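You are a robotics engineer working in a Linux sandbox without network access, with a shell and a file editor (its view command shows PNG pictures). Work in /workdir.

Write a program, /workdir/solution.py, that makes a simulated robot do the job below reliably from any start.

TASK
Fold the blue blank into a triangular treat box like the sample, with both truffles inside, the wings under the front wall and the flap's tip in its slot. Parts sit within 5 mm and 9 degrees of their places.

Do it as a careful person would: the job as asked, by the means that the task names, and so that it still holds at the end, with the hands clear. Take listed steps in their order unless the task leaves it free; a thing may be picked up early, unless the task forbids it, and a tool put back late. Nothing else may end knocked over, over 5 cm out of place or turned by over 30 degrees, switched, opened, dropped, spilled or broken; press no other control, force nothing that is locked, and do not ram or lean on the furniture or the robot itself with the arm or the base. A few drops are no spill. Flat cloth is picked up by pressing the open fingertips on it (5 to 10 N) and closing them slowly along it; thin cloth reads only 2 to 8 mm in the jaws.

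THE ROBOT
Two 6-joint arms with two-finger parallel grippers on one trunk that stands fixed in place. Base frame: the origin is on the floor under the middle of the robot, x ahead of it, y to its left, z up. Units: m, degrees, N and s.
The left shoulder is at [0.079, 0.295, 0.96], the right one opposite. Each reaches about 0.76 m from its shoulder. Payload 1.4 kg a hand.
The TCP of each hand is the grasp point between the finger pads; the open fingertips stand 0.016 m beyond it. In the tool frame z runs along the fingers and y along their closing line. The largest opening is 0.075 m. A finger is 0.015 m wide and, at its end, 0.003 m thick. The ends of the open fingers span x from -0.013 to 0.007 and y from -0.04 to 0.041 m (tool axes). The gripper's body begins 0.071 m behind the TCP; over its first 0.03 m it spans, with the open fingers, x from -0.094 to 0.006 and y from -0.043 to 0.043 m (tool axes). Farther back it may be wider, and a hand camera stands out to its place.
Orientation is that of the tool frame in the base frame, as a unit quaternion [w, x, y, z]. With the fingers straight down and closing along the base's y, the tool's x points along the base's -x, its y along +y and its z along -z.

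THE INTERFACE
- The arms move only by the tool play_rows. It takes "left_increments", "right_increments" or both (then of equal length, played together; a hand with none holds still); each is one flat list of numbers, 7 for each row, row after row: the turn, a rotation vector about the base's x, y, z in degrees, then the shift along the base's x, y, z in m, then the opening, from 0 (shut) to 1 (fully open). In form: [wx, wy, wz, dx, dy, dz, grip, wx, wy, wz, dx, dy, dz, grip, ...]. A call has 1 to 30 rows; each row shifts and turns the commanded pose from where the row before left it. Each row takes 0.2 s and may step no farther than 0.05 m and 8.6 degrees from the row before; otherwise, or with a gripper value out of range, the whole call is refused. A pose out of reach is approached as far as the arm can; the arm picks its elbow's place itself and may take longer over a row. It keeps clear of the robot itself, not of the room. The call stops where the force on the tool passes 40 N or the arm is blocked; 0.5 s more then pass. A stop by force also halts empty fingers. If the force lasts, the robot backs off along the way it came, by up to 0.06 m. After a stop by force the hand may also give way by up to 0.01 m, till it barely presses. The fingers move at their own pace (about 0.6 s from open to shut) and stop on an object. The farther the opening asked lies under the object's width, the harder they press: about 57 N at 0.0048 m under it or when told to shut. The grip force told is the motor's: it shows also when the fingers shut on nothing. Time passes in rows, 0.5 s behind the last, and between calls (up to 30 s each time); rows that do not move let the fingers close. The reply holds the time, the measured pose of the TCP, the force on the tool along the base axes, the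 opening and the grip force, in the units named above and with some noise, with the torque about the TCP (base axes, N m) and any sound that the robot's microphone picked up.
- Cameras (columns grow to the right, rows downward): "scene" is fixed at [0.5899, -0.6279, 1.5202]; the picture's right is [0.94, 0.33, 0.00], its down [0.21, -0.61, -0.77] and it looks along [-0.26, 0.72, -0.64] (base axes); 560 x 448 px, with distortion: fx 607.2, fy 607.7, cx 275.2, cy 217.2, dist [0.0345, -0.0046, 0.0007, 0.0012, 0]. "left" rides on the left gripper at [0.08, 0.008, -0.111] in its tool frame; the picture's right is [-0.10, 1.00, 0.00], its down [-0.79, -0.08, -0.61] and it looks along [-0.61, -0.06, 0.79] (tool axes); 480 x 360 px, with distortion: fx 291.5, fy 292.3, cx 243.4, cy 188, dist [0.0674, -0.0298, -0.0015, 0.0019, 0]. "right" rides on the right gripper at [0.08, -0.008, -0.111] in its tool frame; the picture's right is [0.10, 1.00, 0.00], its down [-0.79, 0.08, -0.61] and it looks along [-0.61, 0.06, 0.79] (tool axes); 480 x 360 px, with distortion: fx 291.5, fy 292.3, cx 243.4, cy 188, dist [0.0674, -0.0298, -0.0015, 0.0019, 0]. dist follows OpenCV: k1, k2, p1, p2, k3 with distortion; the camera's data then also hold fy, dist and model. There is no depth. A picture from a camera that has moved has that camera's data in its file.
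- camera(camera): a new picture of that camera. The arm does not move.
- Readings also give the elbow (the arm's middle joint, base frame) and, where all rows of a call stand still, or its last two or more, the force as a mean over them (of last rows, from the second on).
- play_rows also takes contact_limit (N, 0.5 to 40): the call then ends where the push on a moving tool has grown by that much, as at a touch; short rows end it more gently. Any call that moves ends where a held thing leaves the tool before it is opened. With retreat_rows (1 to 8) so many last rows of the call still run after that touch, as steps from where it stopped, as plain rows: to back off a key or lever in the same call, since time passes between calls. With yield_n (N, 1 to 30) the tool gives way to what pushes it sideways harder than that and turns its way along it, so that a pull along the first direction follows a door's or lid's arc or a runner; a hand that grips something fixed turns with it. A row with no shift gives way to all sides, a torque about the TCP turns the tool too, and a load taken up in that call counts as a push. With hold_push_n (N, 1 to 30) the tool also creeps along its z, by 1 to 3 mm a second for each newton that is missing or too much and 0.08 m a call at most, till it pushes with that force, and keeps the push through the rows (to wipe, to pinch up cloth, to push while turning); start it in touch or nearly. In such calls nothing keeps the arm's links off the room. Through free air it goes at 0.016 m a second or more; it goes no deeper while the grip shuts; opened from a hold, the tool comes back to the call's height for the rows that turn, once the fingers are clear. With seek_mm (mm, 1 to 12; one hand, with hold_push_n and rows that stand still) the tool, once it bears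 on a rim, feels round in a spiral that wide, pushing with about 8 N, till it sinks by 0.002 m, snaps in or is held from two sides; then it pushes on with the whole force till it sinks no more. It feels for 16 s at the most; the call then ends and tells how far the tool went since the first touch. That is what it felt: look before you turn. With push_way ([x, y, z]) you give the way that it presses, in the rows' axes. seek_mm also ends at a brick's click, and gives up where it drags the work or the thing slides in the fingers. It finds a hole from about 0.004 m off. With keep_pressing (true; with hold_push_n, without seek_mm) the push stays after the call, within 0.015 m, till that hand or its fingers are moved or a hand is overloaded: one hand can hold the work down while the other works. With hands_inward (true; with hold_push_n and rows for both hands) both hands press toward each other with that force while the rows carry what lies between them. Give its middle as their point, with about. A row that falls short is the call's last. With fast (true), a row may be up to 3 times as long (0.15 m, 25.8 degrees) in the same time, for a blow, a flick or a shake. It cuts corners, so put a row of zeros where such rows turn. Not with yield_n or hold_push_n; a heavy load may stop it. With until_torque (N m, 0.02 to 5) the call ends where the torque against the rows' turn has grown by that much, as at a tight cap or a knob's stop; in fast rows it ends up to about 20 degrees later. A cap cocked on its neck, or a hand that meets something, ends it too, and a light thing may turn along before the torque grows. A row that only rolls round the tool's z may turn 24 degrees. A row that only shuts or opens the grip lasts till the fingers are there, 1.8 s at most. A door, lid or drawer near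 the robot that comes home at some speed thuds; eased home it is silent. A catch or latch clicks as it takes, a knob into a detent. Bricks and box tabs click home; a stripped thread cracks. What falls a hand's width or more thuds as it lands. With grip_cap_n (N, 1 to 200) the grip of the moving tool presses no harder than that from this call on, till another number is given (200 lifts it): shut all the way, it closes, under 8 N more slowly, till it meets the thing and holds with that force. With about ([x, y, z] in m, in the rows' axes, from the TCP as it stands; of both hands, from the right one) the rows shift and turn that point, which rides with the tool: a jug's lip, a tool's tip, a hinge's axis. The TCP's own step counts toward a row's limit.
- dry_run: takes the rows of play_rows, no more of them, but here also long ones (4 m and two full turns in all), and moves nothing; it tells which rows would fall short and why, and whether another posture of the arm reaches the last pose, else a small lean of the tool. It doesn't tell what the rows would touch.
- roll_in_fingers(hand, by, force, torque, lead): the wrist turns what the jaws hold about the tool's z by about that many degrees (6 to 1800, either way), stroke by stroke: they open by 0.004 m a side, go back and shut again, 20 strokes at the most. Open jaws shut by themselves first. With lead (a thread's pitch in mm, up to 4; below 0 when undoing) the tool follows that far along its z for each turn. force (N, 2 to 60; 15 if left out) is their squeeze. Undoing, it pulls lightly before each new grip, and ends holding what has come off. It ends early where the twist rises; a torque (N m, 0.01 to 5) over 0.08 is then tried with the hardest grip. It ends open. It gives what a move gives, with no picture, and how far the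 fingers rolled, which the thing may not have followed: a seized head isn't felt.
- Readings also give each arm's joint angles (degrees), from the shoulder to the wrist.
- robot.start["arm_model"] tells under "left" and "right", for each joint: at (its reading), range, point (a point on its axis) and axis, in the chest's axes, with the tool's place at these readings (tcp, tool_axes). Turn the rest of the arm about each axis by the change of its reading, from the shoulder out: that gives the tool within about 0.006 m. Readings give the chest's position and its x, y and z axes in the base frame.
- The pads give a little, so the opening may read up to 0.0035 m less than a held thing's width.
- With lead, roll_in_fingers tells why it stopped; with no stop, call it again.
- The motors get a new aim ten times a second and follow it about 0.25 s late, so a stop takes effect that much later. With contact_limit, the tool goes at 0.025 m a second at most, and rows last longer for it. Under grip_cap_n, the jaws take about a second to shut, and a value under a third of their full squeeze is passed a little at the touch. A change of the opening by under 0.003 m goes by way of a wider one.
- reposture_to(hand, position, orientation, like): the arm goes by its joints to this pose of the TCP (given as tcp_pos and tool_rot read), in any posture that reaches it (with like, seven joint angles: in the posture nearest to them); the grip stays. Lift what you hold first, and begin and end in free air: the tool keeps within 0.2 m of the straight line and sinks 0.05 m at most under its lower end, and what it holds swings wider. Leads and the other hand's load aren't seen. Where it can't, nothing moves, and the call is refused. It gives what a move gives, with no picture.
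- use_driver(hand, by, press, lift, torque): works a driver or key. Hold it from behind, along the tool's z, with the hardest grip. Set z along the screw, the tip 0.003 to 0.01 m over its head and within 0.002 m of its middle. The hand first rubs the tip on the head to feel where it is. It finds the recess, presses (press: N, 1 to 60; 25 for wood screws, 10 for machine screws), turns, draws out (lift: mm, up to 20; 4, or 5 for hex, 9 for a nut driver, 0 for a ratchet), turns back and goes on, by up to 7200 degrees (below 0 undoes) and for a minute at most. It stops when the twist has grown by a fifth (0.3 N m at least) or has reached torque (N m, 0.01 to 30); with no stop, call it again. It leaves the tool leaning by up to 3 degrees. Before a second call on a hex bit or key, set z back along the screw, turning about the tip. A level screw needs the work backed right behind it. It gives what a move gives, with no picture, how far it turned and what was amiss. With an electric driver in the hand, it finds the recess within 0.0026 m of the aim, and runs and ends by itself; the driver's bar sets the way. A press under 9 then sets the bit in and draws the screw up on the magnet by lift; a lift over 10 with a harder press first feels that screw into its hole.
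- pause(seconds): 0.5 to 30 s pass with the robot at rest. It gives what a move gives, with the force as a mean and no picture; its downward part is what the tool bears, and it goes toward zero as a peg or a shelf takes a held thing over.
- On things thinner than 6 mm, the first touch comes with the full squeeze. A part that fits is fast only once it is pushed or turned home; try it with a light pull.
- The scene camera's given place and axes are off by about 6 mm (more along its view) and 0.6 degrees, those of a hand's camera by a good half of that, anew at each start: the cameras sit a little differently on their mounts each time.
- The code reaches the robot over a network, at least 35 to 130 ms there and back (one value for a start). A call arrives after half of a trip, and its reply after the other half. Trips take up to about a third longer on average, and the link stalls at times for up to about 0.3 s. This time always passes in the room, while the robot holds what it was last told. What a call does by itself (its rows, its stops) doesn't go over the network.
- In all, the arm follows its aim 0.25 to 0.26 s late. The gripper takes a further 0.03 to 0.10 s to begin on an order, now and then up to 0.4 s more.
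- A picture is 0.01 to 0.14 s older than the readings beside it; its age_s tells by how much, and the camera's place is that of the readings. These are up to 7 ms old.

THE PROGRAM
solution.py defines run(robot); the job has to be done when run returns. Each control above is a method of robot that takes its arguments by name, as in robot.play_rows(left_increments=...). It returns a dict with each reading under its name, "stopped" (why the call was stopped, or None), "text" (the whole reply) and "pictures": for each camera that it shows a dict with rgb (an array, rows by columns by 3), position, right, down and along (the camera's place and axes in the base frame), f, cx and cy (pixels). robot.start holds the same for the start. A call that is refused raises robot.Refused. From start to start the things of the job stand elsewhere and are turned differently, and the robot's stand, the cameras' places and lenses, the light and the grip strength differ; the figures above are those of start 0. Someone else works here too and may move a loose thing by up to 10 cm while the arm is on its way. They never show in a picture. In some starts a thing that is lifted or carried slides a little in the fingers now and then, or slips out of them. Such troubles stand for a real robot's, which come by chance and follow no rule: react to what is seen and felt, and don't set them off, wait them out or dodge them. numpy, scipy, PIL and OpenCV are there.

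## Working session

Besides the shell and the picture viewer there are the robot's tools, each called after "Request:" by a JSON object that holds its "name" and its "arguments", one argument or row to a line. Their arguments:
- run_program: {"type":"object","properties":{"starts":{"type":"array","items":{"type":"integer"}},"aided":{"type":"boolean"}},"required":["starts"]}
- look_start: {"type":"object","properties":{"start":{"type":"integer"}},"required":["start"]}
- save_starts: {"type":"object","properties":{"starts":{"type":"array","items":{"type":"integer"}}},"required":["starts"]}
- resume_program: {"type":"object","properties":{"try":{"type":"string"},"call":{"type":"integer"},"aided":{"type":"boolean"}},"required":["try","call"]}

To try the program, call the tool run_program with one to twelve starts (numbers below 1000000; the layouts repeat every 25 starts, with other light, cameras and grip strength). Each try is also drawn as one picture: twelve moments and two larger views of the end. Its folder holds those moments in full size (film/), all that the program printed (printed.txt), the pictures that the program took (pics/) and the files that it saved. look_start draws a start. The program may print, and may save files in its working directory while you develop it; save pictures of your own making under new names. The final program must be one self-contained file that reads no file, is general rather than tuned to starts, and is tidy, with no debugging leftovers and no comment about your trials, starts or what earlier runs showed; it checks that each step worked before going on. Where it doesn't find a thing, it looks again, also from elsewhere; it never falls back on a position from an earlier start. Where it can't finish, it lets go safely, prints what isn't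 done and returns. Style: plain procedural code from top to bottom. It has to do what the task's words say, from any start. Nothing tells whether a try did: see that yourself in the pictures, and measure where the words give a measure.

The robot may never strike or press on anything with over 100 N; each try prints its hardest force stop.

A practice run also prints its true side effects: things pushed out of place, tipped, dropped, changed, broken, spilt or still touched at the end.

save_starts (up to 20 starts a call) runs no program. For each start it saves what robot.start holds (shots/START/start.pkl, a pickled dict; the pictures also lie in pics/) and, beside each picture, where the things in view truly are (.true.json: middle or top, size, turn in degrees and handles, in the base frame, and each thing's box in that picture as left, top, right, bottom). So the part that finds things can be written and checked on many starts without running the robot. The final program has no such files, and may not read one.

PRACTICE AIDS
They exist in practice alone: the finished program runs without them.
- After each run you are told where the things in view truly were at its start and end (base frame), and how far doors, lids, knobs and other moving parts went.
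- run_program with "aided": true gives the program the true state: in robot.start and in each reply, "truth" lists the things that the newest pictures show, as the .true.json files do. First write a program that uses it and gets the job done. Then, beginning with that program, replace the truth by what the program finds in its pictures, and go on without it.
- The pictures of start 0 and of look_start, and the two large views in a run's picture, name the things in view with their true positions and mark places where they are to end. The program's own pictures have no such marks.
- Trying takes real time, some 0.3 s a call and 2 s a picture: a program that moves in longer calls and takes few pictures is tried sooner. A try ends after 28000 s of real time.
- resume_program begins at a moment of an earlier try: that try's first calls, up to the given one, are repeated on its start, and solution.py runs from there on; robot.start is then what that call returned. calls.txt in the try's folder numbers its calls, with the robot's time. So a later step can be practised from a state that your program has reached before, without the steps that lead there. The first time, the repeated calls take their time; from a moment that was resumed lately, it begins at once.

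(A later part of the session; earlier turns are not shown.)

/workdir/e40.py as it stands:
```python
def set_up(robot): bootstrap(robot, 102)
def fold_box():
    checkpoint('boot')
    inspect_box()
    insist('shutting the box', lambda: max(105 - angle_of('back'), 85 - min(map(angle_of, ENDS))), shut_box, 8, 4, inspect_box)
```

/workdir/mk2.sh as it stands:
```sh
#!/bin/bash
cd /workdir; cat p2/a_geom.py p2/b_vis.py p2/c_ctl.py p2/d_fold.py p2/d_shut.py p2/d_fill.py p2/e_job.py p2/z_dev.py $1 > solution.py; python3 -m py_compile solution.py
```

```bash
cd /workdir; cat p2/d_shut.py p2/e_job.py
```

```text
# ---------------------------------------------------------------- closing the box, with both hands
# The right hand's two fingertips push the front, the left hand pushes the back against them.

RIDGE = 72.2  # from the back's crease
PROP = 36  # where the left hand's lower finger bears on the back
BRACE = 2.5  # N with which the hands hold the walls shut


def polar(length, angle):
    return length * np.array([cos(angle), sin(angle)])


def at_front(angle, overlap, tilt, beyond=0):
    """The right hand's pose whose two open fingers hold the front at this angle, reaching overlap below its edge."""
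    x, z = polar(LENGTH['front'], angle) - polar(overlap, max(126 - tilt, angle)) + polar(CARD / 2, angle - 90)
    return crease('front') @ shift(x - beyond, 0, z) @ turn_z(180) @ turn_y(-tilt) @ DOWN @ shift(x=7)


def at_back(angle, height, lean, tilt, beyond=0, bend=0, opening=0):
    """The left hand's pose, leaning outward, whose lower finger holds the back at this angle, height from its crease."""
    face = max(107 - lean, angle + bend)
    end = polar(RIDGE, angle) + polar(LENGTH['flap'], angle + bend)
    off_face = polar(CARD / 2 + 3 * max(0, sin(180 - lean - face)), face - 90)
    x, z = end - polar(RIDGE + LENGTH['flap'] - height, face) + off_face - polar(opening / 2, -lean)
    return fingers(crease('back'), x - beyond, 0, z, -lean, tilt, outward(crease('back')))


def sweep_back(deepest=108):
    """The right hand pins the base while the left bends the raised back over with its shut fingers."""
    def pin():
        return blank()['base'] @ shift(0, -20, 0.5) @ turn_z(90) @ turn_y(-43) @ DOWN

    def under(angle, tilts, beyond=0):
        height, lean, tilt = (np.interp(angle, (24, 64), ends) for ends in ((104, 62), (34, 60), tilts))
        return at_back(angle, height, lean, tilt, beyond)

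    def before():
        return under(angle_of('back'), tilts, -12)
    rest = rest_angle(deepest)
    tilts = choose('left', lambda t: [under(20, t, -12), under(rest - 8, t, -25), under(64, t), under(deepest, t)],
                   [(first, last) for first in TILTS for last in TILTS if last >= first], 'the back')
    aim('right', lambda: shift(z=90) @ pin() @ shift(z=-40), 30)
    move('right', pin() @ shift(z=-50), pin() @ shift(z=-8), opening=0, step=12)
    settle('right', 1.5)
    move('right', pin(), press=9)
    st('pinned', 'right', cam='right')
    aim('left', lambda: shift(z=45) @ before(), 30)
    move('left', shift(z=25) @ before(), before(), opening=0, step=10)
    settle('left', 1.5)
    st('before', cam='left', name='back')
    move('left', *[under(a, tilts) for a in np.linspace(angle_of('back'), deepest, 16)], still=3)
    st('swept', cam='left', name='back')
    move('left', *[under(a, tilts) for a in np.linspace(deepest, rest - 8, 10)], under(rest - 8, tilts, -25), still=0)
    move('left', eased('left', shift(z=50) @ tip_pose('left', 'aim')), still=0)
    expect('back', rest, 6)
    move('right', pin() @ shift(z=-10), pin() @ shift(z=-70))
    may_have_moved(8, 4)


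def flap_sweep(first, last):
    """Lean and opening with which the left hand's upper finger holds the flap at angles from first to last."""
    keys = []
    for angle in np.linspace(first, last, 25):
        x, z = polar(RIDGE - PROP, 120) + polar(22, 120 + angle) + polar(CARD / 2, 30 + angle) - polar(CARD / 2, 30)
        keys.append((angle, np.degrees(np.arctan2(z, -x)), np.hypot(x, z)))
    return np.array(keys)


def wall_stages():
    """The stages of shutting the walls.

    Each holds the front's angle, the right hand's overlap, the back's angle, where the left hand bears on it,
    that hand's lean, the flap's give and the push. Low walls are pushed by their top edges, which cannot lift
    the blank. If the flap is bent, the front goes in ahead of it."""
    front, back = angle_of('front'), angle_of('back')
    overlap = min(27, LENGTH['front'] * sin(front) - 13)
    if angle_of('flap') < 12:
        stages = [(front, overlap, back, 96, 8, 0, 0), (max(front, 38), overlap, 86, 96, 12, 6, 0),
                  (max(front, 50), overlap, 95, 70, 50, 0, 0.4), (72, 27, 102, 45, 60, 0, 0.9),
                  (100, 27, 110, PROP, 60, 0, 1.5)]
    else:
        stages = [(front, overlap, back, 50, 60, 0, 0), (75, 27, back, 50, 60, 0, 0.4),
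                  (95, 27, 88, 45, 60, 0, 0.9), (112, 27, 104, PROP, 60, 0, 1.5)]
    return np.array(stages + [(120, 27, 120, PROP, 60, 0, BRACE)])


def shut_walls():
    """Both hands push the walls shut against each other; gives the left hand's tilt."""
    def left(tilt):
        return at_back(*stages[0, 2:5], tilt, -8 - stages[0, 4] / 4)

    def right(tilt):
        return at_front(*stages[0, :2], tilt, -8)
    stages = wall_stages()
    tilt = choose('left', lambda t: [shift(z=45) @ left(t), left(t), at_back(100, PROP, 60, t),
                                     at_back(120, PROP, 25, t, opening=32)], TILTS, 'the back')
    slant = choose('right', lambda t: [right(t), at_front(120, 27, t, 3)], (42, 45), 'the front')
    aim('right', lambda: shift(z=105) @ right(slant), FULL_OPENING)
    move('right', shift(z=40) @ right(slant), shift(z=10) @ right(slant), step=12)
    aim('left', lambda: shift(z=45) @ left(tilt) @ shift(z=8 - stages[0, 4]), 30)
    move('left', shift(z=30) @ left(tilt), left(tilt), opening=0, step=10)
    settle('left', 1.5)
    move('right', right(slant), step=5)
    settle('right', 1.5)
    st('before', cam='left', name='back')
    across, risen = blank()['base'][:3, 1], 0
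    for first, last in zip(stages, stages[1:]):
        rows = {hand: [] for hand in HANDS}
        for front, overlap, *back, bend, push in np.linspace(first, last, 7)[1:]:
            rows['right'] += plan('right', [at_front(front, overlap + risen, slant)], push=push * across, step=30, turn=8)
            rows['left'] += plan('left', [at_back(*back, tilt, bend=bend)], push=-push * across, step=30, turn=8)
        play(rows, still=0)
        risen = np.clip(tip_pose('right')[2, 3] - tip_pose('right', 'aim')[2, 3], 0, 15)
        st('pushed L %s %s R %s' % (where('left', 'back'), (inv(crease('back')) @ tip_pose('left', 'aim'))[:3, 3], (inv(crease('front')) @ tip_pose('right', 'aim'))[:3, 3]), 'right', cam='right', name='front')
    expect('front', rest_angle(120), 15)
    expect('back', rest_angle(130), 15)
    state['doubt']['flap'] = 30
    return tilt


def shut_flap(tilt):
    """The left hand opens along the back, turns its upper finger over the ridge and shuts till the tip clicks."""
    def turn_to(leans, widths, still, push=BRACE):
        poses = [at_back(120, PROP, lean, tilt, opening=width) for lean, width in zip(leans, widths)]
        move('left', *poses, opening=widths, push=-push * blank()['base'][:3, 1], still=still, cap=8)
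    keys = flap_sweep(0, 120)
    turn_to([63] * 7 + [60, 55, 50, 45], np.minimum(np.arange(1, 12) / 7, 1) * keys[0, 2], 2)
    st('spread', cam='right', name='back')
    widths = np.arange(keys[0, 2], 33, -JAW_STEP)[1:]
    state['sounds'] = ''
    turn_to(np.interp(widths, keys[::-1, 2], keys[::-1, 1]), widths, 3)
    st('flap', cam='right', name='back')
    for width in np.arange(widths[-1], 16, -JAW_STEP)[1:]:
        regardless(lambda: 'click' in state['sounds'] or turn_to([18], [width], 3, BRACE / 2))
        st('home', cam='right', name='back')
    if 'click' in state['sounds']:
        for name in ('front', 'back', 'flap'):
            expect(name, 120, 10)
    may_have_moved(15, 8)
    regardless(lambda: play({'left': plan('left', [at_back(120, PROP, 25, tilt, opening=50)], 50),
                             'right': plan('right', [tip_pose('right', 'aim')])}))
    back_off('left', 60)
    back_off('right', 40)


def press_ends():
    """Both hands push the ends inward against each other, with the sides of their shut fingers."""
    def at_end(hand, angle, lean, tilt, side):
        x, z = polar(36, angle) + polar(3.5, angle - 90)
        return fingers(crease(hand + ' end'), x, 0, z, -lean, tilt, side)

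    def beside(hand, *hold):
        clear = LENGTH['left end'] * max(0, cos(angle_of(hand + ' end'))) + 10
        return shift(*clear * crease(hand + ' end')[:3, 0]) @ at_end(hand, 90, *hold)
    angle = 94 if angle_of('back') > 100 else 100
    options = {'left': [(22, 0, -1), (22, 12, -1), (22, 25, -1), (22, 25, 1), (22, 35, 1)],
               'right': [(lean, tilt, 1) for lean in (22, 17, 12) for tilt in (35, 40, 45, 50, 55)]}
    holds = {hand: choose(hand, lambda hold: [shift(z=35) @ beside(hand, *hold), at_end(hand, angle, *hold)],
                          options[hand], 'the %s end' % hand) for hand in HANDS}
    print('   holds', holds)
    for hand in HANDS[::-1]:
        aim(hand, lambda: shift(z=35) @ beside(hand, *holds[hand]), 30)
        move(hand, beside(hand, *holds[hand]), opening=0, step=10)
        settle(hand, 1.5)
        st('beside', hand, cam=hand, name=hand + ' end')
    play({hand: plan(hand, between(beside(hand, *holds[hand]), at_end(hand, angle, *holds[hand]), 3, 5)) for hand in HANDS}, 4)
    st('pressed %s' % where('left', 'left end'), 'right', cam='right', name='right end')
    for name in ENDS:
        expect(name, 92, 10)
    may_have_moved(12, 8)
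    play({hand: plan(hand, [beside(hand, *holds[hand]), shift(z=35) @ beside(hand, *holds[hand])], step=8) for hand in HANDS})
# ---------------------------------------------------------------- the job


def draw_back(hand):
    """Take a hand off the blank; the right one keeps a truffle that it holds."""
    arm = state[hand]
    arm['aim'] = arm['q']
    if tip_pose(hand)[2, 3] < TABLE + free_height() - 10:
        loaded = hand == 'right' and holds_truffle()
        move(hand, tip_pose(hand), opening=0 if loaded else min(FULL_OPENING, arm['width'] + 10))
        back_off(hand, 50)


def clear_hands(hands):
    """Draw both hands back and park the given ones; what fails is tried again after the other moves."""
    moves = [(draw_back, hand) for hand in HANDS] + [(park, hand) for hand in hands]
    for action, hand in moves:
        try:
            action(hand)
        except (Trouble, state['robot'].Refused):
            if len(moves) < 10:
                moves.append((action, hand))


def insist(what, missing, step, tries=6, allowed=0, review=survey):
    """Repeat a step until the pictures show nothing missing; toward the last try a little is allowed."""
    state['to do'] = what
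    for attempt in range(tries):
        if missing() <= allowed * attempt / tries:
            return
        try:
            step()
            review()
            state['slack'] = 1
        except Trouble as trouble:
            print('%s: %s' % (what, trouble))
            state['slack'] = 0.4
            clear_hands(['left'] if review is count_truffles else ['right'])
            may_have_moved(30, 15)
            may_have_bent(*set(FOLDS) - {'tip'})
            review()
    if missing() > allowed:
        raise Trouble('it did not work in %d tries' % tries)


def get_bearings(hand):
    """Look at the blank from several sides, which tells how far this arm's readings are off."""
    survey(hand)
    for lean in (22, -22) if hand == 'left' else (15, -12):
        travel(hand, view_of(hand, blank()['base'][:3, 3], free_height() - 20, lean))
        look(hand)


def find_blank():
    """Find the blank with the scene camera and the left hand's, and choose the places to work on it."""
    state['to do'] = 'looking for the blank'
    grip('left', 0)
    calibrate_camera('right')
    state['left']['empty squeeze'] = state['left']['squeeze']
    calibrate_camera('left')
    for _ in range(3):
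        picture = state['robot'].camera(camera='scene')['pictures']['scene']
        state['estimate'][PLACE] = flat_candidates(picture, camera_pose(picture))[0][1]
        try:
            get_bearings('left')
        except Trouble:
            park('left')
            continue
        x, y, _ = state['estimate'][PLACE]
        shoulder = state['left']['point'][0]
        state['home'] = np.array([min(x, shoulder[0] + np.sqrt(max(0, 495 ** 2 - (y - shoulder[1]) ** 2)), 495), y])
        state['closing place'] = np.array([min(state['home'][0], max(x - 35, 440), 480), y - np.clip(y - 170, 0, 25), -26])
        return
    raise Trouble('it is not to be seen')


def work_place(turn):
    """The blank's first place, its ridge this far turned from the left arm's direction."""
    return np.array([*state['home'], heading('left', state['home'])[0] + turn])


def askew(place):
    """The angle between the blank's ridge and the left arm's direction."""
    return wrap(place[2] - heading('left', place)[0])


def bring_to(place, distance=25, turn=10):
    """Carry the blank until it is this near to a place."""
    for carries in range(4):
        now, slack = state['estimate'][PLACE], state['slack'] + 0.25 * carries
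        if np.linalg.norm(now[:2] - place[:2]) < distance * slack and abs(wrap(now[2] - place[2])) < turn * slack:
            return
        carry(place)
        survey()


def present_ends():
    """Turn the blank until the creases of its ends point along the left arm."""
    def cost(place):
        drift = place[:2] - state['home']
        return (max(0, abs(askew(place) - 82) - 5) + max(0, np.linalg.norm(drift) - 20) / 2
                + max(0, -drift[0] - 10) + max(0, heading('left', place)[1] - 520) / 2)
    highest = max(map(angle_of, ENDS))
    for pushes in range(8):
        if cost(state['estimate'][PLACE]) < (12 if highest < 12 else 25) * state['slack'] ** 2 + 4 * pushes:
            return
        if highest > 60:
            return bring_to(work_place(82))
        push_flat(cost)


def work_on_ends():
    """Fold the lower end one stage further."""
    present_ends()
    name = min(ENDS, key=lambda end: angle_of(end) - 3 * (end == ENDS[0]) + 100 * (angle_of(end) > 89))
    if angle_of(name) < 12:
        lift(name)
    elif angle_of(name) < 55:
        fold(name, (142, 130))
    else:
        scoop(name, 0, 170)


def work_on_wing(name, turn):
    bring_to(work_place(turn))
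    fold_wing(name)


def work_on_wall(name):
    bring_to(state['closing place'])
    raise_wall(name)


def work_on_tip():
    """Bend the tip up, crease it flat, and ease it back if it then rests too far over."""
    bring_to(state['closing place'], 35, 15)
    if angle_of('tip') < 25:
        turn_tip(130, 90, 6)
        inspect_tip(65)
    elif angle_of('tip') < 90:
        scoop('tip', 0, 178)
        inspect_tip(95)
    else:
        square = slope_of('back', 'flap') + 89
        turn_tip(square, square, crease('tip')[2, 3] - TABLE)
        inspect_tip(90)


def straighten(name):
    """Pinch an end that leans outward and set it upright; the right one is first brought within reach."""
    if name == 'right end':
        bring_to(work_place(100), 30, 20)
    carry(state['estimate'][PLACE].copy(), [name])


def work_on_back():
    bring_to(state['closing place'], 20, 8)
    park('left')
    if not state['right']['seen']:
        get_bearings('right')
    sweep_back()
    park('right')


def inspect_box():
    """Look with both hands: the left one's camera shows the long walls best, the right one's the ends."""
    park('right')
    may_have_bent('front', 'back')
    survey('left')
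    park('left')
    may_have_bent(*ENDS)
    survey('right')
    park('right')


def shut_box():
    """Shut the walls and the flap; press the ends in if they lean outward."""
    bring_to(state['closing place'], 90, 36)
    park('left')
    if angle_of('back') > 100 or min(map(angle_of, ENDS)) < 80:
        press_ends()
    else:
        shut_flap(shut_walls())


def fold_box():
    find_blank()
    checkpoint('found')
    insist('folding the ends', lambda: 89 - min(map(angle_of, ENDS)), work_on_ends, 36, 5)
    checkpoint('ends')
    for name, turn in (('right wing', 143), ('left wing', 35)):
        insist('folding the ' + name, lambda: 74 - angle_of(name), lambda: work_on_wing(name, turn), 6, 12)
    checkpoint('wings')
    insist('raising the back', lambda: 14 - angle_of('back'), lambda: work_on_wall('back'), 6)
    checkpoint('raised')
    insist('bending the tip', lambda: abs(angle_of('tip') - 90) - 4.5, work_on_tip, 10, 4)
    checkpoint('tip')
    insist('raising the front', lambda: 26 - angle_of('front'), lambda: work_on_wall('front'), 6, 10)
    for name in ENDS[::-1]:
        insist('setting the %s upright' % name, lambda: 86 - angle_of(name), lambda: straighten(name), 4, 5)
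    checkpoint('front')
    insist('folding the back', lambda: 42 - angle_of('back'), work_on_back, 6)
    checkpoint('back')
    park('left')
    insist('putting the truffles in', lambda: 2 - len(state['inside']), fill, 8, review=count_truffles)
    checkpoint('filled')
    inspect_box()
    insist('shutting the box', lambda: max(105 - angle_of('back'), 85 - min(map(angle_of, ENDS))), shut_box, 8, 4, inspect_box)


def put_truffle_back():
    """Set a truffle that the right hand still holds down where it was taken from."""
    for _ in range(3):
        if not holds_truffle():
            return
        clear_hands(['left'])
        try:
            travel('right', shift(z=40) @ state['taken from'], 0)
            move('right', state['taken from'], step=10)
            grip('right', TRUFFLE + 10)
        except (Trouble, state['robot'].Refused) as trouble:
            print('putting the truffle back: %s' % trouble)


def run(robot):
    set_up(robot)
    try:
        fold_box()
        print('The box is shut with both truffles inside.')
    except (Trouble, robot.Refused) as trouble:
        print('The box is not shut, and %d of 2 truffles are inside. Stopped while %s: %s.'
              % (len(state['inside']), state['to do'], trouble))
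    put_truffle_back()
    clear_hands(HANDS)
```

```bash
cd /workdir; cat p2/c_ctl.py
```

```text
# ---------------------------------------------------------------- moving the arms

HANDS = ('left', 'right')
FULL_OPENING = 75.0
SQUEEZE = {'left': 200, 'right': 1.5}  # N; the right hand handles the soft truffles
FRICTION = np.radians([0.38, 1.3, 0.68, 0.95, 0.8, 0.72])  # how far a moving joint trails its command
FREE_AIR = 20  # N; the joints' friction alone reads less
STIFFNESS = np.array([80, 80, 80, 10, 10, 10]) * 1000.0  # N mm per radian
# corners of the gripper's body and camera, from the fingertips
BULK = [(x, y, z) for y in (-43, 43) for x, z in ((-98, -86), (2, -86), (-98, -130))] + [(96, -30, -120), (96, 30, -120)]

# The estimate: both arms' joint errors, the blank's place and its crease angles.
ERRORS = {'left': slice(0, 6), 'right': slice(6, 12)}
PLACE = slice(12, 15)
ANGLES = slice(15, 23)
SLOT_OF = {n: 15 + k for k, n in enumerate(FOLDS)}

state = {}  # the robot, both arms and what is known of the blank


class Trouble(Exception):
    """A step did not work."""


class Slipped(Trouble):
    """The jaws lost their hold."""


def read_arm(reply, hand):
    """Take over a reply's readings."""
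    arm = state[hand]
    w, x, y, z = reply[hand + '_tool_rot']
    pose = frame(Rotation.from_quat([x, y, z, w]).as_matrix(), np.array(reply[hand + '_tcp_pos']) * 1000) @ TIP
    arm['q'] = inverse(arm, pose, np.radians(reply[hand + '_joint angles'])[JOINTS])
    arm['width'], arm['squeeze'] = reply[hand + '_width'] * 1000, reply[hand + '_gripper_force']
    arm['force'], arm['torque'] = np.linalg.norm(reply[hand + '_ft_force']), np.array(reply[hand + '_torque'])


def set_up(robot):
    """Each arm has q (its joints as read), aim (where they should be) and command (the aim and its lead)."""
    state.update(robot=robot, estimate=np.zeros(23), sounds='', doubt={}, slack=1, inside=[],
                 covariance=np.diag(np.array([1, 1.5, 1.5, 3, 3, 3] * 2 + [15, 15, 3] + [0.3] * 8) ** 2))
    for hand in HANDS:
        arm = state[hand] = make_arm(robot.start, hand)
        read_arm(robot.start, hand)
        arm.update(command=arm['q'], aim=arm['q'], way=np.zeros(6), sag=np.zeros(6), press=0,
                   opening=FULL_OPENING, seen=False, midblue=0.015)


def errors(hand):
    return np.radians(state['estimate'][ERRORS[hand]])


def tip_pose(hand, key='q'):
    """Where the fingertips truly are, or are aimed."""
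    return forward(state[hand], state[hand][key] + errors(hand))


def joints_for(hand, pose, near):
    return inverse(state[hand], pose, near + errors(hand)) - errors(hand)


def heading(hand, point):
    """Direction and distance from the arm's shoulder to a point."""
    x, y = (point[:2] - state[hand]['point'][0][:2])
    return np.degrees(np.arctan2(y, x)), np.hypot(x, y)


def joint_room(arm, q):
    """Degrees to spare to the nearest joint limit; twice as many are wanted to a stretched elbow."""
    return min(np.degrees(np.r_[q - arm['range'][:, 0], arm['range'][:, 1] - q]).min(), np.degrees(q[2]) / 2 - 11)


def reaches(hand, q, pose):
    return np.abs(gap(forward(state[hand], q + errors(hand)), pose)).max() < 0.05


def leeway(hand, poses):
    """The least room, in degrees to a joint limit or mm of the gripper's body to the table, along the poses."""
    arm, room = state[hand], np.inf
    way, _ = heading(hand, poses[0][:3, 3])
    q = np.radians([way, 40, 70, 70, 90, 0])
    for pose in between(forward(arm, q), poses[0], 200, 30)[:-1]:
        q = joints_for(hand, pose, q)
    for pose in poses:
        q = joints_for(hand, pose, q)
        if not reaches(hand, q, pose):
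            return -90
        room = min(room, joint_room(arm, q), apply(pose, BULK)[:, 2].min() - TABLE - 5)
    return room


def choose(hand, poses_for, options, what):
    """The first option whose poses leave the arm good room, else the roomiest."""
    best, most = None, 4
    for option in options:
        room = leeway(hand, poses_for(option))
        if room >= 10:
            return option
        if room > most:
            best, most = option, room
    if best is None:
        raise Trouble('%s is out of reach' % what)
    return best


def play(rows_of, still=2, cap=None):
    """Send each hand its rows (joint command, opening), then some rows that stand still."""
    numbers = {hand: [] for hand in rows_of}
    for k in range(max(map(len, rows_of.values())) + still):
        steps = {}
        for hand, rows in rows_of.items():
            arm = state[hand]
            before = forward(arm, arm['command']) @ inv(TIP)
            arm['command'], arm['opening'] = rows[min(k, len(rows) - 1)]
            d = gap(before, forward(arm, arm['command']) @ inv(TIP))
            steps[hand] = np.r_[np.degrees(d[3:]), d[:3] / 1000]
        parts = 1 + int(max(max(np.linalg.norm(s[:3]) / 8.4, np.linalg.norm(s[3:]) / 0.048) for s in steps.values()))
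        for hand, s in steps.items():
            numbers[hand] += [[*(s / parts), np.clip(state[hand]['opening'] / FULL_OPENING, 0, 1)]] * parts
    count = len(numbers[hand])
    for chunk in np.array_split(np.arange(count), -(-count // 30)):
        increments = {hand + '_increments': np.array(rows)[chunk].ravel().tolist() for hand, rows in numbers.items()}
        reply = state['robot'].play_rows(**increments, grip_cap_n=cap or max(SQUEEZE[hand] for hand in rows_of))
        for hand in HANDS:
            read_arm(reply, hand)
        state['sounds'] += reply['text'] if 'click' in reply['text'] else ''
        stop = reply['stopped'] or 'out of reach' in reply['text'] and max(map(off_aim, rows_of)) > 12 and 'short of its aim'
        if stop:
            for hand in rows_of:
                state[hand].update(command=state[hand]['q'], aim=state[hand]['q'], press=0)
            raise (Slipped if 'held thing' in stop else Trouble)('the arm was ' + stop)


def plan(hand, poses, opening=None, press=0, push=(0, 0, 0), step=20, turn=5):
    """Rows through the poses, leading the joints by their friction, a downward press and any other push (N).

    A press is taken off before the hand moves, and put on gently at the first pose."""
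    arm, rows = state[hand], []

    def add(width):
        force = np.add(push, (0, 0, -arm['press']))
        lead = arm['sag'] + FRICTION * arm['way'] + force @ forward(arm, arm['aim'], True)[1][:3] / STIFFNESS
        rows.append((arm['aim'] + lead, width))

    openings = np.broadcast_to(arm['opening'] if opening is None else opening, len(poses))
    previous = arm['q']
    if press < arm['press']:
        arm['press'] = press
        add(arm['opening'])
    for pose, width in zip(poses, openings):
        for point in between(tip_pose(hand, 'aim'), pose, step, turn):
            q = joints_for(hand, point, arm['aim'])
            if not reaches(hand, q, point) or joint_room(arm, q) < min(1, joint_room(arm, arm['q']) - 1):
                arm['aim'] = arm['q']
                raise Trouble('a pose is out of the %s arm\'s reach' % hand)
            arm['way'] = np.clip(arm['way'] + (q - previous) / np.radians(0.12), -1, 1)
            arm['aim'] = previous = q
            add(width)
        while arm['press'] < press:
            arm['press'] = min(press, arm['press'] + np.clip(arm['press'], 2, 6))
            add(width)
    return rows


def move(hand, *poses, still=2, cap=None, **how):
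    play({hand: plan(hand, list(poses), **how)}, still, cap)


def note_sag(hand):
    """At rest in free air: what the joints trail their command by, beyond their friction."""
    arm = state[hand]
    lag = arm['command'] - arm['q']
    if arm['force'] < FREE_AIR:
        kept = np.clip(arm['sag'], lag - FRICTION, lag + FRICTION)
        arm['sag'] = np.where(np.abs(arm['way']) == 1, lag - arm['way'] * FRICTION, kept)


def off_aim(hand):
    return np.linalg.norm(gap(tip_pose(hand), tip_pose(hand, 'aim'))[:3])


def settle(hand, tolerance=0.8):
    """Work the joints up to their aim, in free air."""
    arm = state[hand]
    for _ in range(4):
        note_sag(hand)
        if off_aim(hand) < tolerance or arm['force'] > FREE_AIR:
            return
        missing, levers = arm['aim'] - arm['q'], np.linalg.norm(forward(arm, arm['q'], True)[1][:3], axis=0)
        way = np.sign(missing) * (np.abs(missing) * levers > tolerance / 3)
        lead = arm['sag'] + FRICTION * way * np.where(way == arm['way'], 1, 0.8)
        arm['way'] = way
        play({hand: [(np.where(way, arm['aim'], arm['q']) + lead, arm['opening'])]})


def regardless(action):
    """Do something in which the jaws may well lose their hold, which stops the robot."""
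    for _ in range(3):
        try:
            return action()
        except Slipped:
            continue


def grip(hand, opening, still=3, cap=None):
    play({hand: [(state[hand]['command'], opening)]}, still, cap)


def eased(hand, pose):
    """The pose, its fingers tilted away from the shoulder as far as the arm's reach needs."""
    spot = shift(*pose[:3, 3]) @ turn_z(heading(hand, pose[:3, 3])[0])
    tilts = [spot @ turn_y(-tilt) @ inv(spot) @ pose for tilt in range(0, 61, 4)]
    return choose(hand, lambda tilted: [tilted], tilts, 'a pose')


def travel(hand, pose, opening=None, height=None):
    """Go to a pose by way of the free air over the blank."""
    arm, rows, height = state[hand], [], height or free_height()
    for k, stop in enumerate((tip_pose(hand, 'aim'), pose)):
        above = eased(hand, shift(z=max(0, TABLE + height - stop[2, 3])) @ stop)
        q = arm['aim']
        for point in between(tip_pose(hand, 'aim'), above, 100, 20):
            q = joints_for(hand, eased(hand, point) if k else point, q)
        stops = np.linspace(arm['aim'], q, 2 + int(np.degrees(np.abs(q - arm['aim']).max()) / 7))[1:]
        poses = [forward(arm, joints + errors(hand)) for joints in stops]
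        dips = [k * (TABLE + height - point[2, 3]) for point in poses]
        poses = [eased(hand, shift(z=dip) @ point) if dip > 3 else point for point, dip in zip(poses, dips)]
        rows += plan(hand, poses, opening if k else None, step=45, turn=8)
    play({hand: rows + plan(hand, [pose], opening, step=25, turn=7)})


def upright(hand, point, tilt):
    """A pose at the point, the fingers tilted away from the shoulder."""
    return shift(*point) @ turn_z(heading(hand, np.array(point))[0]) @ turn_y(-tilt) @ DOWN


def park(hand):
    travel(hand, upright(hand, (340, 400 if hand == 'left' else -400, TABLE + 190), 0))


# ---------------------------------------------------------------- keeping track of the blank


def blank():
    return panel_frames(state['estimate'][PLACE], state['estimate'][ANGLES])


def angle_of(name):
    return state['estimate'][SLOT_OF[name]]


def height_of(name):
    """How high a panel reaches over the table."""
    return apply(blank()[name], OUTLINE[name])[:, 2].max() - TABLE


def free_height():
    return max(90, max(map(height_of, NAMES)) + 30)


def crease(name):
    """Frame on a crease: x along the parent's plane toward the panel, y along the crease, z off the inner face."""
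    return blank()[PANELS[name][0]] @ CREASE[name]


def expect(name, angle, spread):
    """Note the angle that a crease should have now, and how unsure that is."""
    k = SLOT_OF[name]
    state['estimate'][k] = angle
    state['covariance'][k, :] = state['covariance'][:, k] = 0
    state['covariance'][k, k] = 0.3 ** 2
    state['doubt'][name] = spread


def may_have_moved(distance, turn):
    """Widen the next picture's search for the blank's place."""
    state['doubt']['place'] = np.maximum(state['doubt'].get('place', 0), (distance, turn))


def may_have_bent(*names):
    """Have the next picture searched for these creases' angles."""
    state['doubt'].update({name: max(6, state['doubt'].get(name, 0)) for name in names})


def camera_place(arm, picture):
    """Where the camera sits on the hand, going by the fully open fingertips in its picture; None if they do not show."""
    ends = np.array([[2, -39.3, 0], [2, 39.3, 0]])
    pixels = [fingertip_pixel(picture, guess) for guess in project(picture, arm['mount_read'], ends)]
    if pixels[0] is None or pixels[1] is None:
        return None
    d = rays(picture, arm['mount_read'], pixels)
    depth = np.linalg.lstsq(np.c_[-d[0], d[1]], ends[1] - ends[0], rcond=None)[0]
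    place = ends.mean(0) - depth @ d / 2
    return place if np.linalg.norm(place - arm['mount_read'][:3, 3]) < 20 else None


def calibrate_camera(hand):
    """Take pictures over several spots until two agree on the camera's place, and park the hand."""
    arm, places = state[hand], []
    for x, y in ((440, 320), (340, 400), (440, 420), (470, 240), (380, 260), (300, 330), (500, 340), (400, 480)):
        travel(hand, eased(hand, upright(hand, (x, y if hand == 'left' else -y, TABLE + 190), 0)), FULL_OPENING)
        place = camera_place(arm, state['robot'].camera(camera=hand)['pictures'][hand])
        if place is None:
            continue
        for other in places:
            if np.linalg.norm(place - other) < 1.2:
                arm['mount'] = frame(arm['mount_read'][:3, :3], (place + other) / 2)
                return park(hand)
        places.append(place)
    raise Trouble('the %s camera does not show the fingertips' % hand)


def search(picture, blue, sharp, view, estimate, doubt):
    """Scan the doubtful place and angles for the best match with the picture."""
    known = np.isfinite(blue).astype(np.float32)
    blurred = cv2.GaussianBlur(np.nan_to_num(blue), (0, 0), 2) / (cv2.GaussianBlur(known, (0, 0), 2) + 1e-6)
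    blurred[known == 0] = np.nan
    lines = np.clip((cv2.dilate(sharp, np.ones((5, 5), np.uint8)) - 0.01) * 60, 0, 1) + 0 * blue
    estimate = estimate.copy()
    distance, turn = doubt['place']
    cell = max(2.5, distance / 12)
    grid = np.stack(np.meshgrid(*[np.arange(-distance, distance + 0.1, cell)] * 2), -1).reshape(-1, 2)
    trials = []
    for yaw in np.linspace(-turn, turn, 1 + 2 * int(np.ceil(turn / 2.5))):
        camera, frames = view(estimate + np.eye(23)[14] * yaw)
        index, _, normal, step = expected_edges(picture, camera, frames)
        if step.any():
            shifted = rim_points(frames, index[step > 0]) + np.c_[grid, np.zeros(len(grid))][:, None]
            pixels = project(picture, camera, shifted)
            scores = np.nansum(step_support(blurred, pixels, normal[step > 0], 2 + cell), -1)
            trials.append((scores.max(), *grid[scores.argmax()], yaw))
    if trials:
        estimate[PLACE] += max(trials)[1:]
    for name in FOLDS:
        if doubt[name] > 4:
            trials, now = [], estimate[SLOT_OF[name]]
            for change in np.arange(-3, max(110, now + 20), 6 if name == 'tip' else 3) - now:
                _, pixels, normal, step = expected_edges(picture, *view(estimate + np.eye(23)[SLOT_OF[name]] * change))
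                support = np.where(step == 1, step_support(blurred, pixels, normal, 3), sample(lines, pixels))
                crowd = np.maximum(0, 1 - np.linalg.norm(pixels - pixels[:, None], axis=2) / 7).sum(1)
                score = np.nansum((support - 0.35) / crowd * np.where(step == 0.5, 0.4, 1))
                trials.append((score - 2.5 * np.log1p((change / doubt[name]) ** 2), change))
            estimate[SLOT_OF[name]] += max(trials)[1]
    return estimate


def fit_picture(hand, picture, doubt):
    """The estimate and covariance that fit the picture, and per panel how many plain edge points match and show."""
    arm, blue, sharp, prior = state[hand], blueness(picture), sharpness(picture), state['estimate']
    q = inverse(arm, camera_pose(picture) @ inv(arm['mount_read']), arm['q'])
    drift = np.zeros(23)
    drift[ERRORS[hand]] = np.array([0.15, 0.15, 0.15, 0.6, 0.4, 0.3]) * doubt.get('arm', 1)
    drift[PLACE] = np.array(doubt['place'])[[0, 0, 1]] / 2 if 'place' in doubt else 0.2
    drift[ANGLES] = [doubt.get(n, 0.5) for n in FOLDS]
    information = np.linalg.inv(state['covariance'] + np.diag(drift ** 2))

    def view(x):
        return forward(arm, q + np.radians(x[ERRORS[hand]])) @ arm['mount'], panel_frames(x[PLACE], x[ANGLES])

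    def across(x):
        camera, frames = view(x)
        return (project(picture, camera, rim_points(frames, index[found])) * normal[found]).sum(1)

    def seen_from_camera(x):
        camera, frames = view(x)
        return (inv(camera) @ frames['base'])[:3, 3]

    J = np.stack([seen_from_camera(prior + d) - seen_from_camera(prior) for d in np.eye(23) * 0.01], 1) / 0.01
    blur = np.sqrt(np.trace(J @ state['covariance'] @ J.T)) + 2 * (doubt.get('arm', 1) - 1)
    scan = np.maximum(doubt.get('place', 0), np.clip((2 * blur, blur / 2), (2.5, 1), (45, 10)))
    unsure = np.hypot(np.sqrt(np.diag(state['covariance'])), drift)[ANGLES]
    x = search(picture, blue, sharp, view, prior, dict(zip(FOLDS, unsure), place=scan))
    prior = np.r_[prior[:ANGLES.start], x[ANGLES]]
    for reach in (20, 14, 9, 6, 4, 3, 3)[2 if blur < 4 and scan[0] < 40 else 0:]:
        index, pixels, normal, step = expected_edges(picture, *view(x))
        if len(index) < 20:
            return None
        offset = np.where(step > 0, find_steps(blue, pixels, normal, step, reach),
                          find_lines(sharp, pixels, normal, min(reach, 6)))
        offset[np.isnan(sample(blue, pixels))] = np.nan
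        found = np.isfinite(offset)
        if found.sum() < 20:
            return None
        here = across(x)
        J = np.stack([across(x + d) - here for d in np.eye(23) * 0.01], 1) / 0.01
        change = np.zeros(23)
        for _ in range(5):
            miss = offset[found] - J @ change
            weight = np.maximum(step[found], 0.5) ** 2 / (1 + (miss * 4 / reach) ** 2) / (reach / 1.5) ** 2
            change = np.linalg.solve(information + (J.T * weight) @ J,
                                     (J.T * weight) @ offset[found] + information @ (prior - x))
        x = x + change
    plain = (step == 1) & np.isfinite(sample(blue, pixels + 4 * normal) + sample(blue, pixels - 4 * normal))
    matched = np.bincount(RIM_OWNER[index[found][plain[found] & (np.abs(miss) < 1.5)]], minlength=len(NAMES))
    shown = np.bincount(RIM_OWNER[index[plain]], minlength=len(NAMES))
    state['fits'] = state.get('fits', []) + [dict(x=x, view=view(x), picture=picture, blur=blur, pixels=pixels, found=found, miss=miss, matched=matched, shown=shown)]
    worth = (2 * matched - shown).sum() + cover(picture, np.clip((blue - arm['midblue']) * 20, -1, 1), *view(x)) / 2
    return dict(estimate=x, covariance=np.linalg.inv(information + (J.T * weight) @ J), matched=matched, shown=shown,
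                worth=worth, midblue=np.median(sample(blue, pixels[plain])) if plain.any() else 0)


def look(hand):
    """Fit the blank to a new picture of the hand's camera and update the estimate; False if it does not fit.

    If the fit is poor, others are tried in which more has changed than expected; they must do clearly better."""
    arm, fits = state[hand], []
    note_sag(hand)
    picture = arm['picture'] = state['robot'].camera(camera=hand)['pictures'][hand]
    wider = {**state['doubt'], 'arm': 4, 'place': np.maximum(state['doubt'].get('place', 0), (45, 12))}
    for handicap, doubt in ((0, state['doubt']), (10, wider)):
        fit = fit_picture(hand, picture, doubt)
        if fit is None:
            continue
        astray = [n for n, matched, shown in zip(FOLDS, fit['matched'][1:], fit['shown'][1:]) if shown > 2 * matched + 3]
        parents = {PANELS[n][0]: 12 for n in astray if n != 'tip'}
        again = astray and fit_picture(hand, picture, {**doubt, **parents, **dict.fromkeys(astray, 25)})
        least = 25 if np.max(doubt.get('place', 0)) < 50 else 70
        fits += [(each['worth'] - handicap - extra, each) for extra, each in ((0, fit), (6, again))
                 if each and each['matched'].sum() >= max(least, 0.75 * each['shown'].sum())]
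        if fit['matched'].sum() >= max(least, 0.9 * fit['shown'].sum()):
            break
    if not fits:
        return False
    fit = max(fits, key=lambda pair: pair[0])[1]
    state.update(estimate=fit['estimate'], covariance=fit['covariance'], doubt={})
    arm.update(seen=True, midblue=0.7 * arm['midblue'] + 0.3 * fit['midblue'])
    return True
```

```bash
cd /workdir; cat p2/z_dev.py; ./mk2.sh e40.py; cat digest.sh
```

```text
# ---------------------------------------------------------------- DEV
import pickle
np.set_printoptions(precision=1, suppress=True, linewidth=200)
DEV = dict(calls=0, truth={}, n=0)
import builtins
def print(*a):
    with open('log.txt', 'a') as f: builtins.print(*a, file=f)
    if str(a[0]).startswith(('The box', 'While')): builtins.print(*a)
class Spy:
    def __init__(s, robot): s.robot = robot; s.start = robot.start; s.Refused = getattr(robot, 'Refused', Exception); s.note(robot.start)
    def note(s, r):
        k = 0
        for t in r.get('truth') or []:
            n = t['name'].replace('blue box blank ', '')
            if 'truffle' in n and 'dish' not in n: n += str(k); k += 1
            DEV['truth'][n] = t
        if r.get('pictures'): DEV['pic'] = r['pictures']
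        if 'left_tcp_pos' in r: DEV['last'] = {k: v for k, v in r.items() if k not in ('pictures', 'truth')}
    def __getattr__(s, name):
        def f(**k):
            r = getattr(s.robot, name)(**k); DEV['calls'] += 1; s.note(r)
            t = r.get('text', '')
            with open('forces.txt', 'a') as o:
                for h in HANDS:
                    if h + '_increments' in k: builtins.print(DEV['calls'], h[0], 'F', np.array(r[h + '_ft_force']), 'q', np.array(r[h + '_joint angles'])[JOINTS], 'p', np.array(r[h + '_tcp_pos']) * 1000, 'w', r[h + '_width'], (r.get('stopped') or '')[:40], file=o)
            if r.get('stopped'): print('   STOP', DEV['calls'], r['stopped'][:70], r['left_width'], r['left_gripper_force'])
            for w in ('out of reach', 'click', 'thud', 'slid', 'slip'):
                if w in t: print('   !!', DEV['calls'], [l for l in t.split('\n') if w in l][0][:160])
            return r
        return f
def tr():
    T = DEV['truth']
    if 'blue box blank' not in T: return ''
    b = T['blue box blank']
    return 'T %.0f %.0f %.0f %s' % (*np.array(b['centre'][:2]) * 1000, b['yaw'], 't%.0f ' % b['tilt'] if b['tilt'] > .9 else '') + angles_line(T)
def angles_line(T):
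    old = DEV.setdefault('shown', {}); new = {n: T[n]['now'] for n in FOLDS if n in T and abs(T[n]['now'] - old.get(n, 0)) > 1.2}; old.update(new)
    return ' '.join('%s=%.0f' % (short(n), a) for n, a in new.items())
def short(n): return n.replace('left ', 'L').replace('right ', 'R')
def where(h, name=None): return (inv(crease(name) if name else blank()['base']) @ tip_pose(h))[:3, 3]
def st(tag, h='left', cam=None, name=None):
    if cam: state['robot'].camera(camera=cam)
    print(' ', tag, DEV['calls'], 'w %.1f f %.1f' % (state[h]['width'], state[h]['squeeze']), 'F', np.array(DEV['last'][h + '_ft_force']), 'tip', where(h, name), tr() if cam else '')
_look = look
def draw_fit(f):
    im = cv2.resize(f['picture']['rgb'][..., ::-1], None, fx=2, fy=2, interpolation=cv2.INTER_CUBIC); cam, fr = f['view']
    for n in NAMES: cv2.polylines(im, [np.round((project(f['picture'], cam, apply(fr[n], OUTLINE[n])) + .5) * 2 * 8 - 4).astype(np.int32)], True, (0, 255, 255), 1, cv2.LINE_AA, 3)
    good = np.zeros(len(f['pixels']), bool); good[f['found']] = np.abs(f['miss']) < 1.5
    for p, g in zip(f['pixels'], good): cv2.circle(im, tuple(np.round((p + .5) * 2).astype(int).tolist()), 2, (0, 200, 0) if g else (0, 0, 255), -1)
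    return im
def errs():
    T = DEV['truth']
    return ' '.join('%s%+.0f' % (short(n), angle_of(n) - T[n]['now']) for n in FOLDS if n in T and abs(angle_of(n) - T[n]['now']) > (9 if n == 'tip' or 'wing' in n else 3.5))
def look(hand):
    import copy, gzip
    old = where(hand); state.pop('fits', None); before = copy.deepcopy({k: v for k, v in state.items() if k != 'robot'})
    ok = _look(hand); fits = state.pop('fits', [])
    f = ([f for f in fits if f['x'] is state['estimate']] or fits or [None])[-1]
    print('L' + hand[0], DEV['calls'], ok, '%d/%d b%.1f' % (f['matched'].sum(), f['shown'].sum(), f['blur']) if f else '', 'x2' * (len(fits) > 1), 'j', where(hand) - old, np.round(state['estimate'][PLACE]).astype(int),
          tr() or ' '.join('%s=%.0f' % (short(n), angle_of(n)) for n in FOLDS if abs(angle_of(n)) > 1.5), 'ERR ' + errs() if errs() else '')
    if f: cv2.imwrite('fit_%03d.jpg' % DEV['calls'], draw_fit(f))
    pickle.dump((hand, before, DEV['pic'], DEV['truth']), gzip.open('look_%03d.pkl' % DEV['calls'], 'wb', 1))
    return ok
def checkpoint(name):
    print('CHECKPOINT', name, DEV['calls']); pickle.dump(({k: v for k, v in state.items() if k != 'robot'}, DEV), open('ck_%s.pkl' % name, 'wb'))
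def begin(robot, resume=None):
    if resume:
        import glob
        a, b = pickle.load(open(glob.glob('/workdir/runs/%s*/ck_%s.pkl' % resume)[0], 'rb')); state.update(a); DEV.update(b); state['robot'] = Spy(robot); [state[h].setdefault('press', 0) for h in HANDS]
    else: _set_up(Spy(robot))
_set_up = set_up
def set_up(robot): begin(robot, RESUME)
RESUME = None
def bootstrap(robot, number, inside=2):
    class Start:
        start = {**pickle.load(open('/workdir/shots/%d/start.pkl' % number, 'rb')), **robot.start}
        Refused = robot.Refused
        def __getattr__(s, n): return getattr(robot, n)
    _set_up(Spy(Start())); r = state['robot']
    for c in ('left', 'right', 'scene'): r.camera(camera=c)
    T = DEV['truth']; b = T['blue box blank']
    state['estimate'][PLACE] = (*np.array(b['centre'][:2]) * 1000, b['yaw'])
    state['estimate'][ANGLES] = [T[n]['now'] if n in T else 90 for n in FOLDS]
    state['home'] = state['estimate'][PLACE][:2].copy(); state['closing place'] = np.array([*state['home'], -26])
    state['left']['empty squeeze'] = 45; state['inside'] = [np.zeros(3)] * inside
    for h in HANDS[::-1]: calibrate_camera(h)
    for h in HANDS: get_bearings(h); park(h)

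def probe(tag, name, h='left'):
    keep = {k: (state[k].copy()) for k in ('estimate', 'covariance', 'doubt')}
    rd = inv(crease(name)) @ tip_pose(h)
    state['covariance'] = state['covariance'] + np.diag([0, 0, 0, 1.5, 1, 1] * 2 + [1, 1, .3] + [0] * 8) ** 2
    ok = _look(h); state.pop('fits', None)
    T = inv(crease(name)) @ tip_pose(h); w = state[h]['width']
    def d(T):
        y = T[:3, 1] * np.sign(T[0, 1]); a, b = T[:3, 3] + y * w / 2, T[:3, 3] - y * w / 2
        return 'A %.1f %.1f B %.1f %.1f lean %.1f' % (a[0], a[2], b[0], b[2], np.degrees(np.arctan2(y[2], y[0])))
    print(' ', tag, DEV['calls'], ok, 'w %.1f f %.1f' % (w, state[h]['squeeze']), 'F', crease(name)[:3, :3].T @ np.array(DEV['last'][h + '_ft_force']),
          'Ty %.2f' % (crease(name)[:3, 1] @ np.array(DEV['last'][h + '_torque'])), '| read', d(rd), '| cam', d(T), 'dq', (state['estimate'] - keep['estimate'])[ERRORS[h]], 'ang %.0f' % DEV['truth'].get(name, {}).get('now', -1))
    state.update(keep)
#!/bin/bash
# digest.sh run : troubles and key events per start
for d in /workdir/runs/$1*; do echo "== $(basename $d)"; grep -E 'False|ERR|STOP|^[a-zA-Z]+ .*: |CHECK|!!|inside' $d/log.txt | sed -E 's/CHECKPOINT /@/; s/stopped in row/row/; s/\(left hand\): the/L/; s/\(right hand\): the/R/; s/; the comman[a-z ]*/ /; s/ j \[[^]]*\]//; s/array//g; s/ +/ /g; s/the arm was //' | cut -c1-${2:-110} | awk '/^@/{printf "%s ",$0; next} {print ""; printf "%s ",$0}'; echo; done
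```

Request:
{"name": "resume_program", "arguments": {
  "try": "runs/086_start102",
  "call": 554,
  "aided": true
}}

```text
start 102: the program crashed; ended at 1088 s after 41 calls; force stops 0; side effects: none; picture: runs/090_start102/film.png
truly, at the start (base frame, m): blue box blank middle [0.497, 0.161, 0.751], turned -24.0 degrees; gold truffle middle [0.423, -0.058, 0.764], turned -75.0 degrees; gold truffle middle [0.436, -0.099, 0.764], turned -81.0 degrees; ruler middle [0.42, -0.48, 0.751], turned -10.0 degrees; blue box blank left wing middle [0.411, 0.171, 0.751], turned to 0.0 degrees (shut 90.0, open 0.0); blue box blank left end middle [0.434, 0.189, 0.751], turned to 0.0 degrees (shut 90.0, open 0.0); blue box blank front middle [0.469, 0.098, 0.751], turned to 0.0 degrees (shut 120.0, open 0.0); blue box blank back middle [0.526, 0.226, 0.751], turned to 0.0 degrees (shut 120.0, open 0.0); blue box blank right end middle [0.56, 0.133, 0.751], turned to 0.0 degrees (shut 90.0, open 0.0); truffle dish middle [0.432, -0.071, 0.754], turned -81.0 degrees; blue box blank right wing middle [0.562, 0.103, 0.751], turned to 0.0 degrees (shut 90.0, open 0.0); blue box blank flap middle [0.548, 0.274, 0.751], turned to 0.0 degrees (shut 120.0, open 0.0); kitchen scale tare button middle [0.604, -0.515, 0.769], slid to -0.0 (shut 0.0, open 0.002); blue box blank tip middle [0.561, 0.303, 0.751], turned to 0.0 degrees (shut 90.0, open 0.0); base of the mint box middle [0.673, 0.193, 0.774], turned to -0.0 degrees (shut 0.0, open 19.0)
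truly, at the end (base frame, m): blue box blank middle [0.473, 0.166, 0.751], turned -31.0 degrees; blue box blank flap middle [0.467, 0.156, 0.797], turned to 119.7 degrees (shut 120.0, open 0.0); finished sample box middle [0.509, 0.51, 0.782], turned -70.0 degrees; blue box blank front middle [0.463, 0.15, 0.78], turned to 119.0 degrees (shut 120.0, open 0.0); blue box blank left wing middle [0.424, 0.176, 0.779], turned to 95.8 degrees (shut 90.0, open 0.0); blue box blank right wing middle [0.506, 0.127, 0.779], turned to 96.2 degrees (shut 90.0, open 0.0); truffle dish middle [0.431, -0.071, 0.754], turned -81.0 degrees; blue box blank back middle [0.481, 0.179, 0.782], turned to 121.4 degrees (shut 120.0, open 0.0); blue box blank left end middle [0.426, 0.194, 0.769], turned to 73.9 degrees (shut 90.0, open 0.0); blue box blank right end middle [0.521, 0.137, 0.769], turned to 72.5 degrees (shut 90.0, open 0.0); long blue card offcut middle [0.611, 0.471, 0.75], its own corners [[0.585, 0.523, 0.75], [0.61, 0.433, 0.75], [0.636, 0.456, 0.75], [0.636, 0.456, 0.75]], 100% lying open; right side of the mint box middle [0.677, 0.158, 0.766], turned to 0.0 degrees (shut 0.0, open 19.0); base of the mint box middle [0.673, 0.193, 0.774], turned to -0.0 degrees (shut 0.0, open 19.0); floral paper triangle middle [0.708, 0.441, 0.75], its own corners [[0.671, 0.455, 0.75], [0.709, 0.401, 0.75], [0.709, 0.401, 0.75], [0.745, 0.467, 0.75]], 100% lying open; front of the mint box middle [0.696, 0.171, 0.78], turned to -0.0 degrees (shut 0.0, open 19.0); right front gusset of the mint box middle [0.697, 0.145, 0.767], turned to 0.0 degrees (shut 0.0, open -90.0)
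truly, parts that move: blue box blank left wing turns from 90 (shut) to 0 (open) degrees: 0 at the start, 0 to 131.3 on the way, 95.8 at the end; blue box blank left end turns from 90 (shut) to 0 (open) degrees: 0 at the start, 0 to 81.5 on the way, 73.9 at the end; blue box blank front turns from 120 (shut) to 0 (open) degrees: 0 at the start, 0 to 119 on the way, 119 at the end; blue box blank back turns from 120 (shut) to 0 (open) degrees: 0 at the start, 0 to 146.9 on the way, 121.4 at the end; blue box blank right end turns from 90 (shut) to 0 (open) degrees: 0 at the start, 0 to 91.9 on the way, 72.5 at the end; blue box blank right wing turns from 90 (shut) to 0 (open) degrees: 0 at the start, 0 to 101 on the way, 96.2 at the end; blue box blank flap turns from 120 (shut) to 0 (open) degrees: 0 at the start, -18.1 to 119.7 on the way, 119.7 at the end; kitchen scale tare button slides from 0 (shut) to 2 (open) mm: -0 at the start, -0 to -0 on the way, -0 at the end
Traceback (most recent call last):
  File "solution.py", line 1746, in run
    fold_box()
    ~~~~~~~~^^
  File "solution.py", line 1856, in fold_box
    inspect_box()
    ~~~~~~~~~~~^^
  File "solution.py", line 1690, in inspect_box
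    survey('right')
    ~~~~~~^^^^^^^^^
  File "solution.py", line 848, in survey
    raise Trouble('the blank is not to be seen')
<run_path>.Trouble: the blank is not to be seen

During handling of the above exception, another exception occurred:

Traceback (most recent call last):
  File "solution.py", line 1750, in run
    % (len(state['inside']), state['to do'], trouble))
                             ~~~~~^^^^^^^^^
KeyError: 'to do'
```

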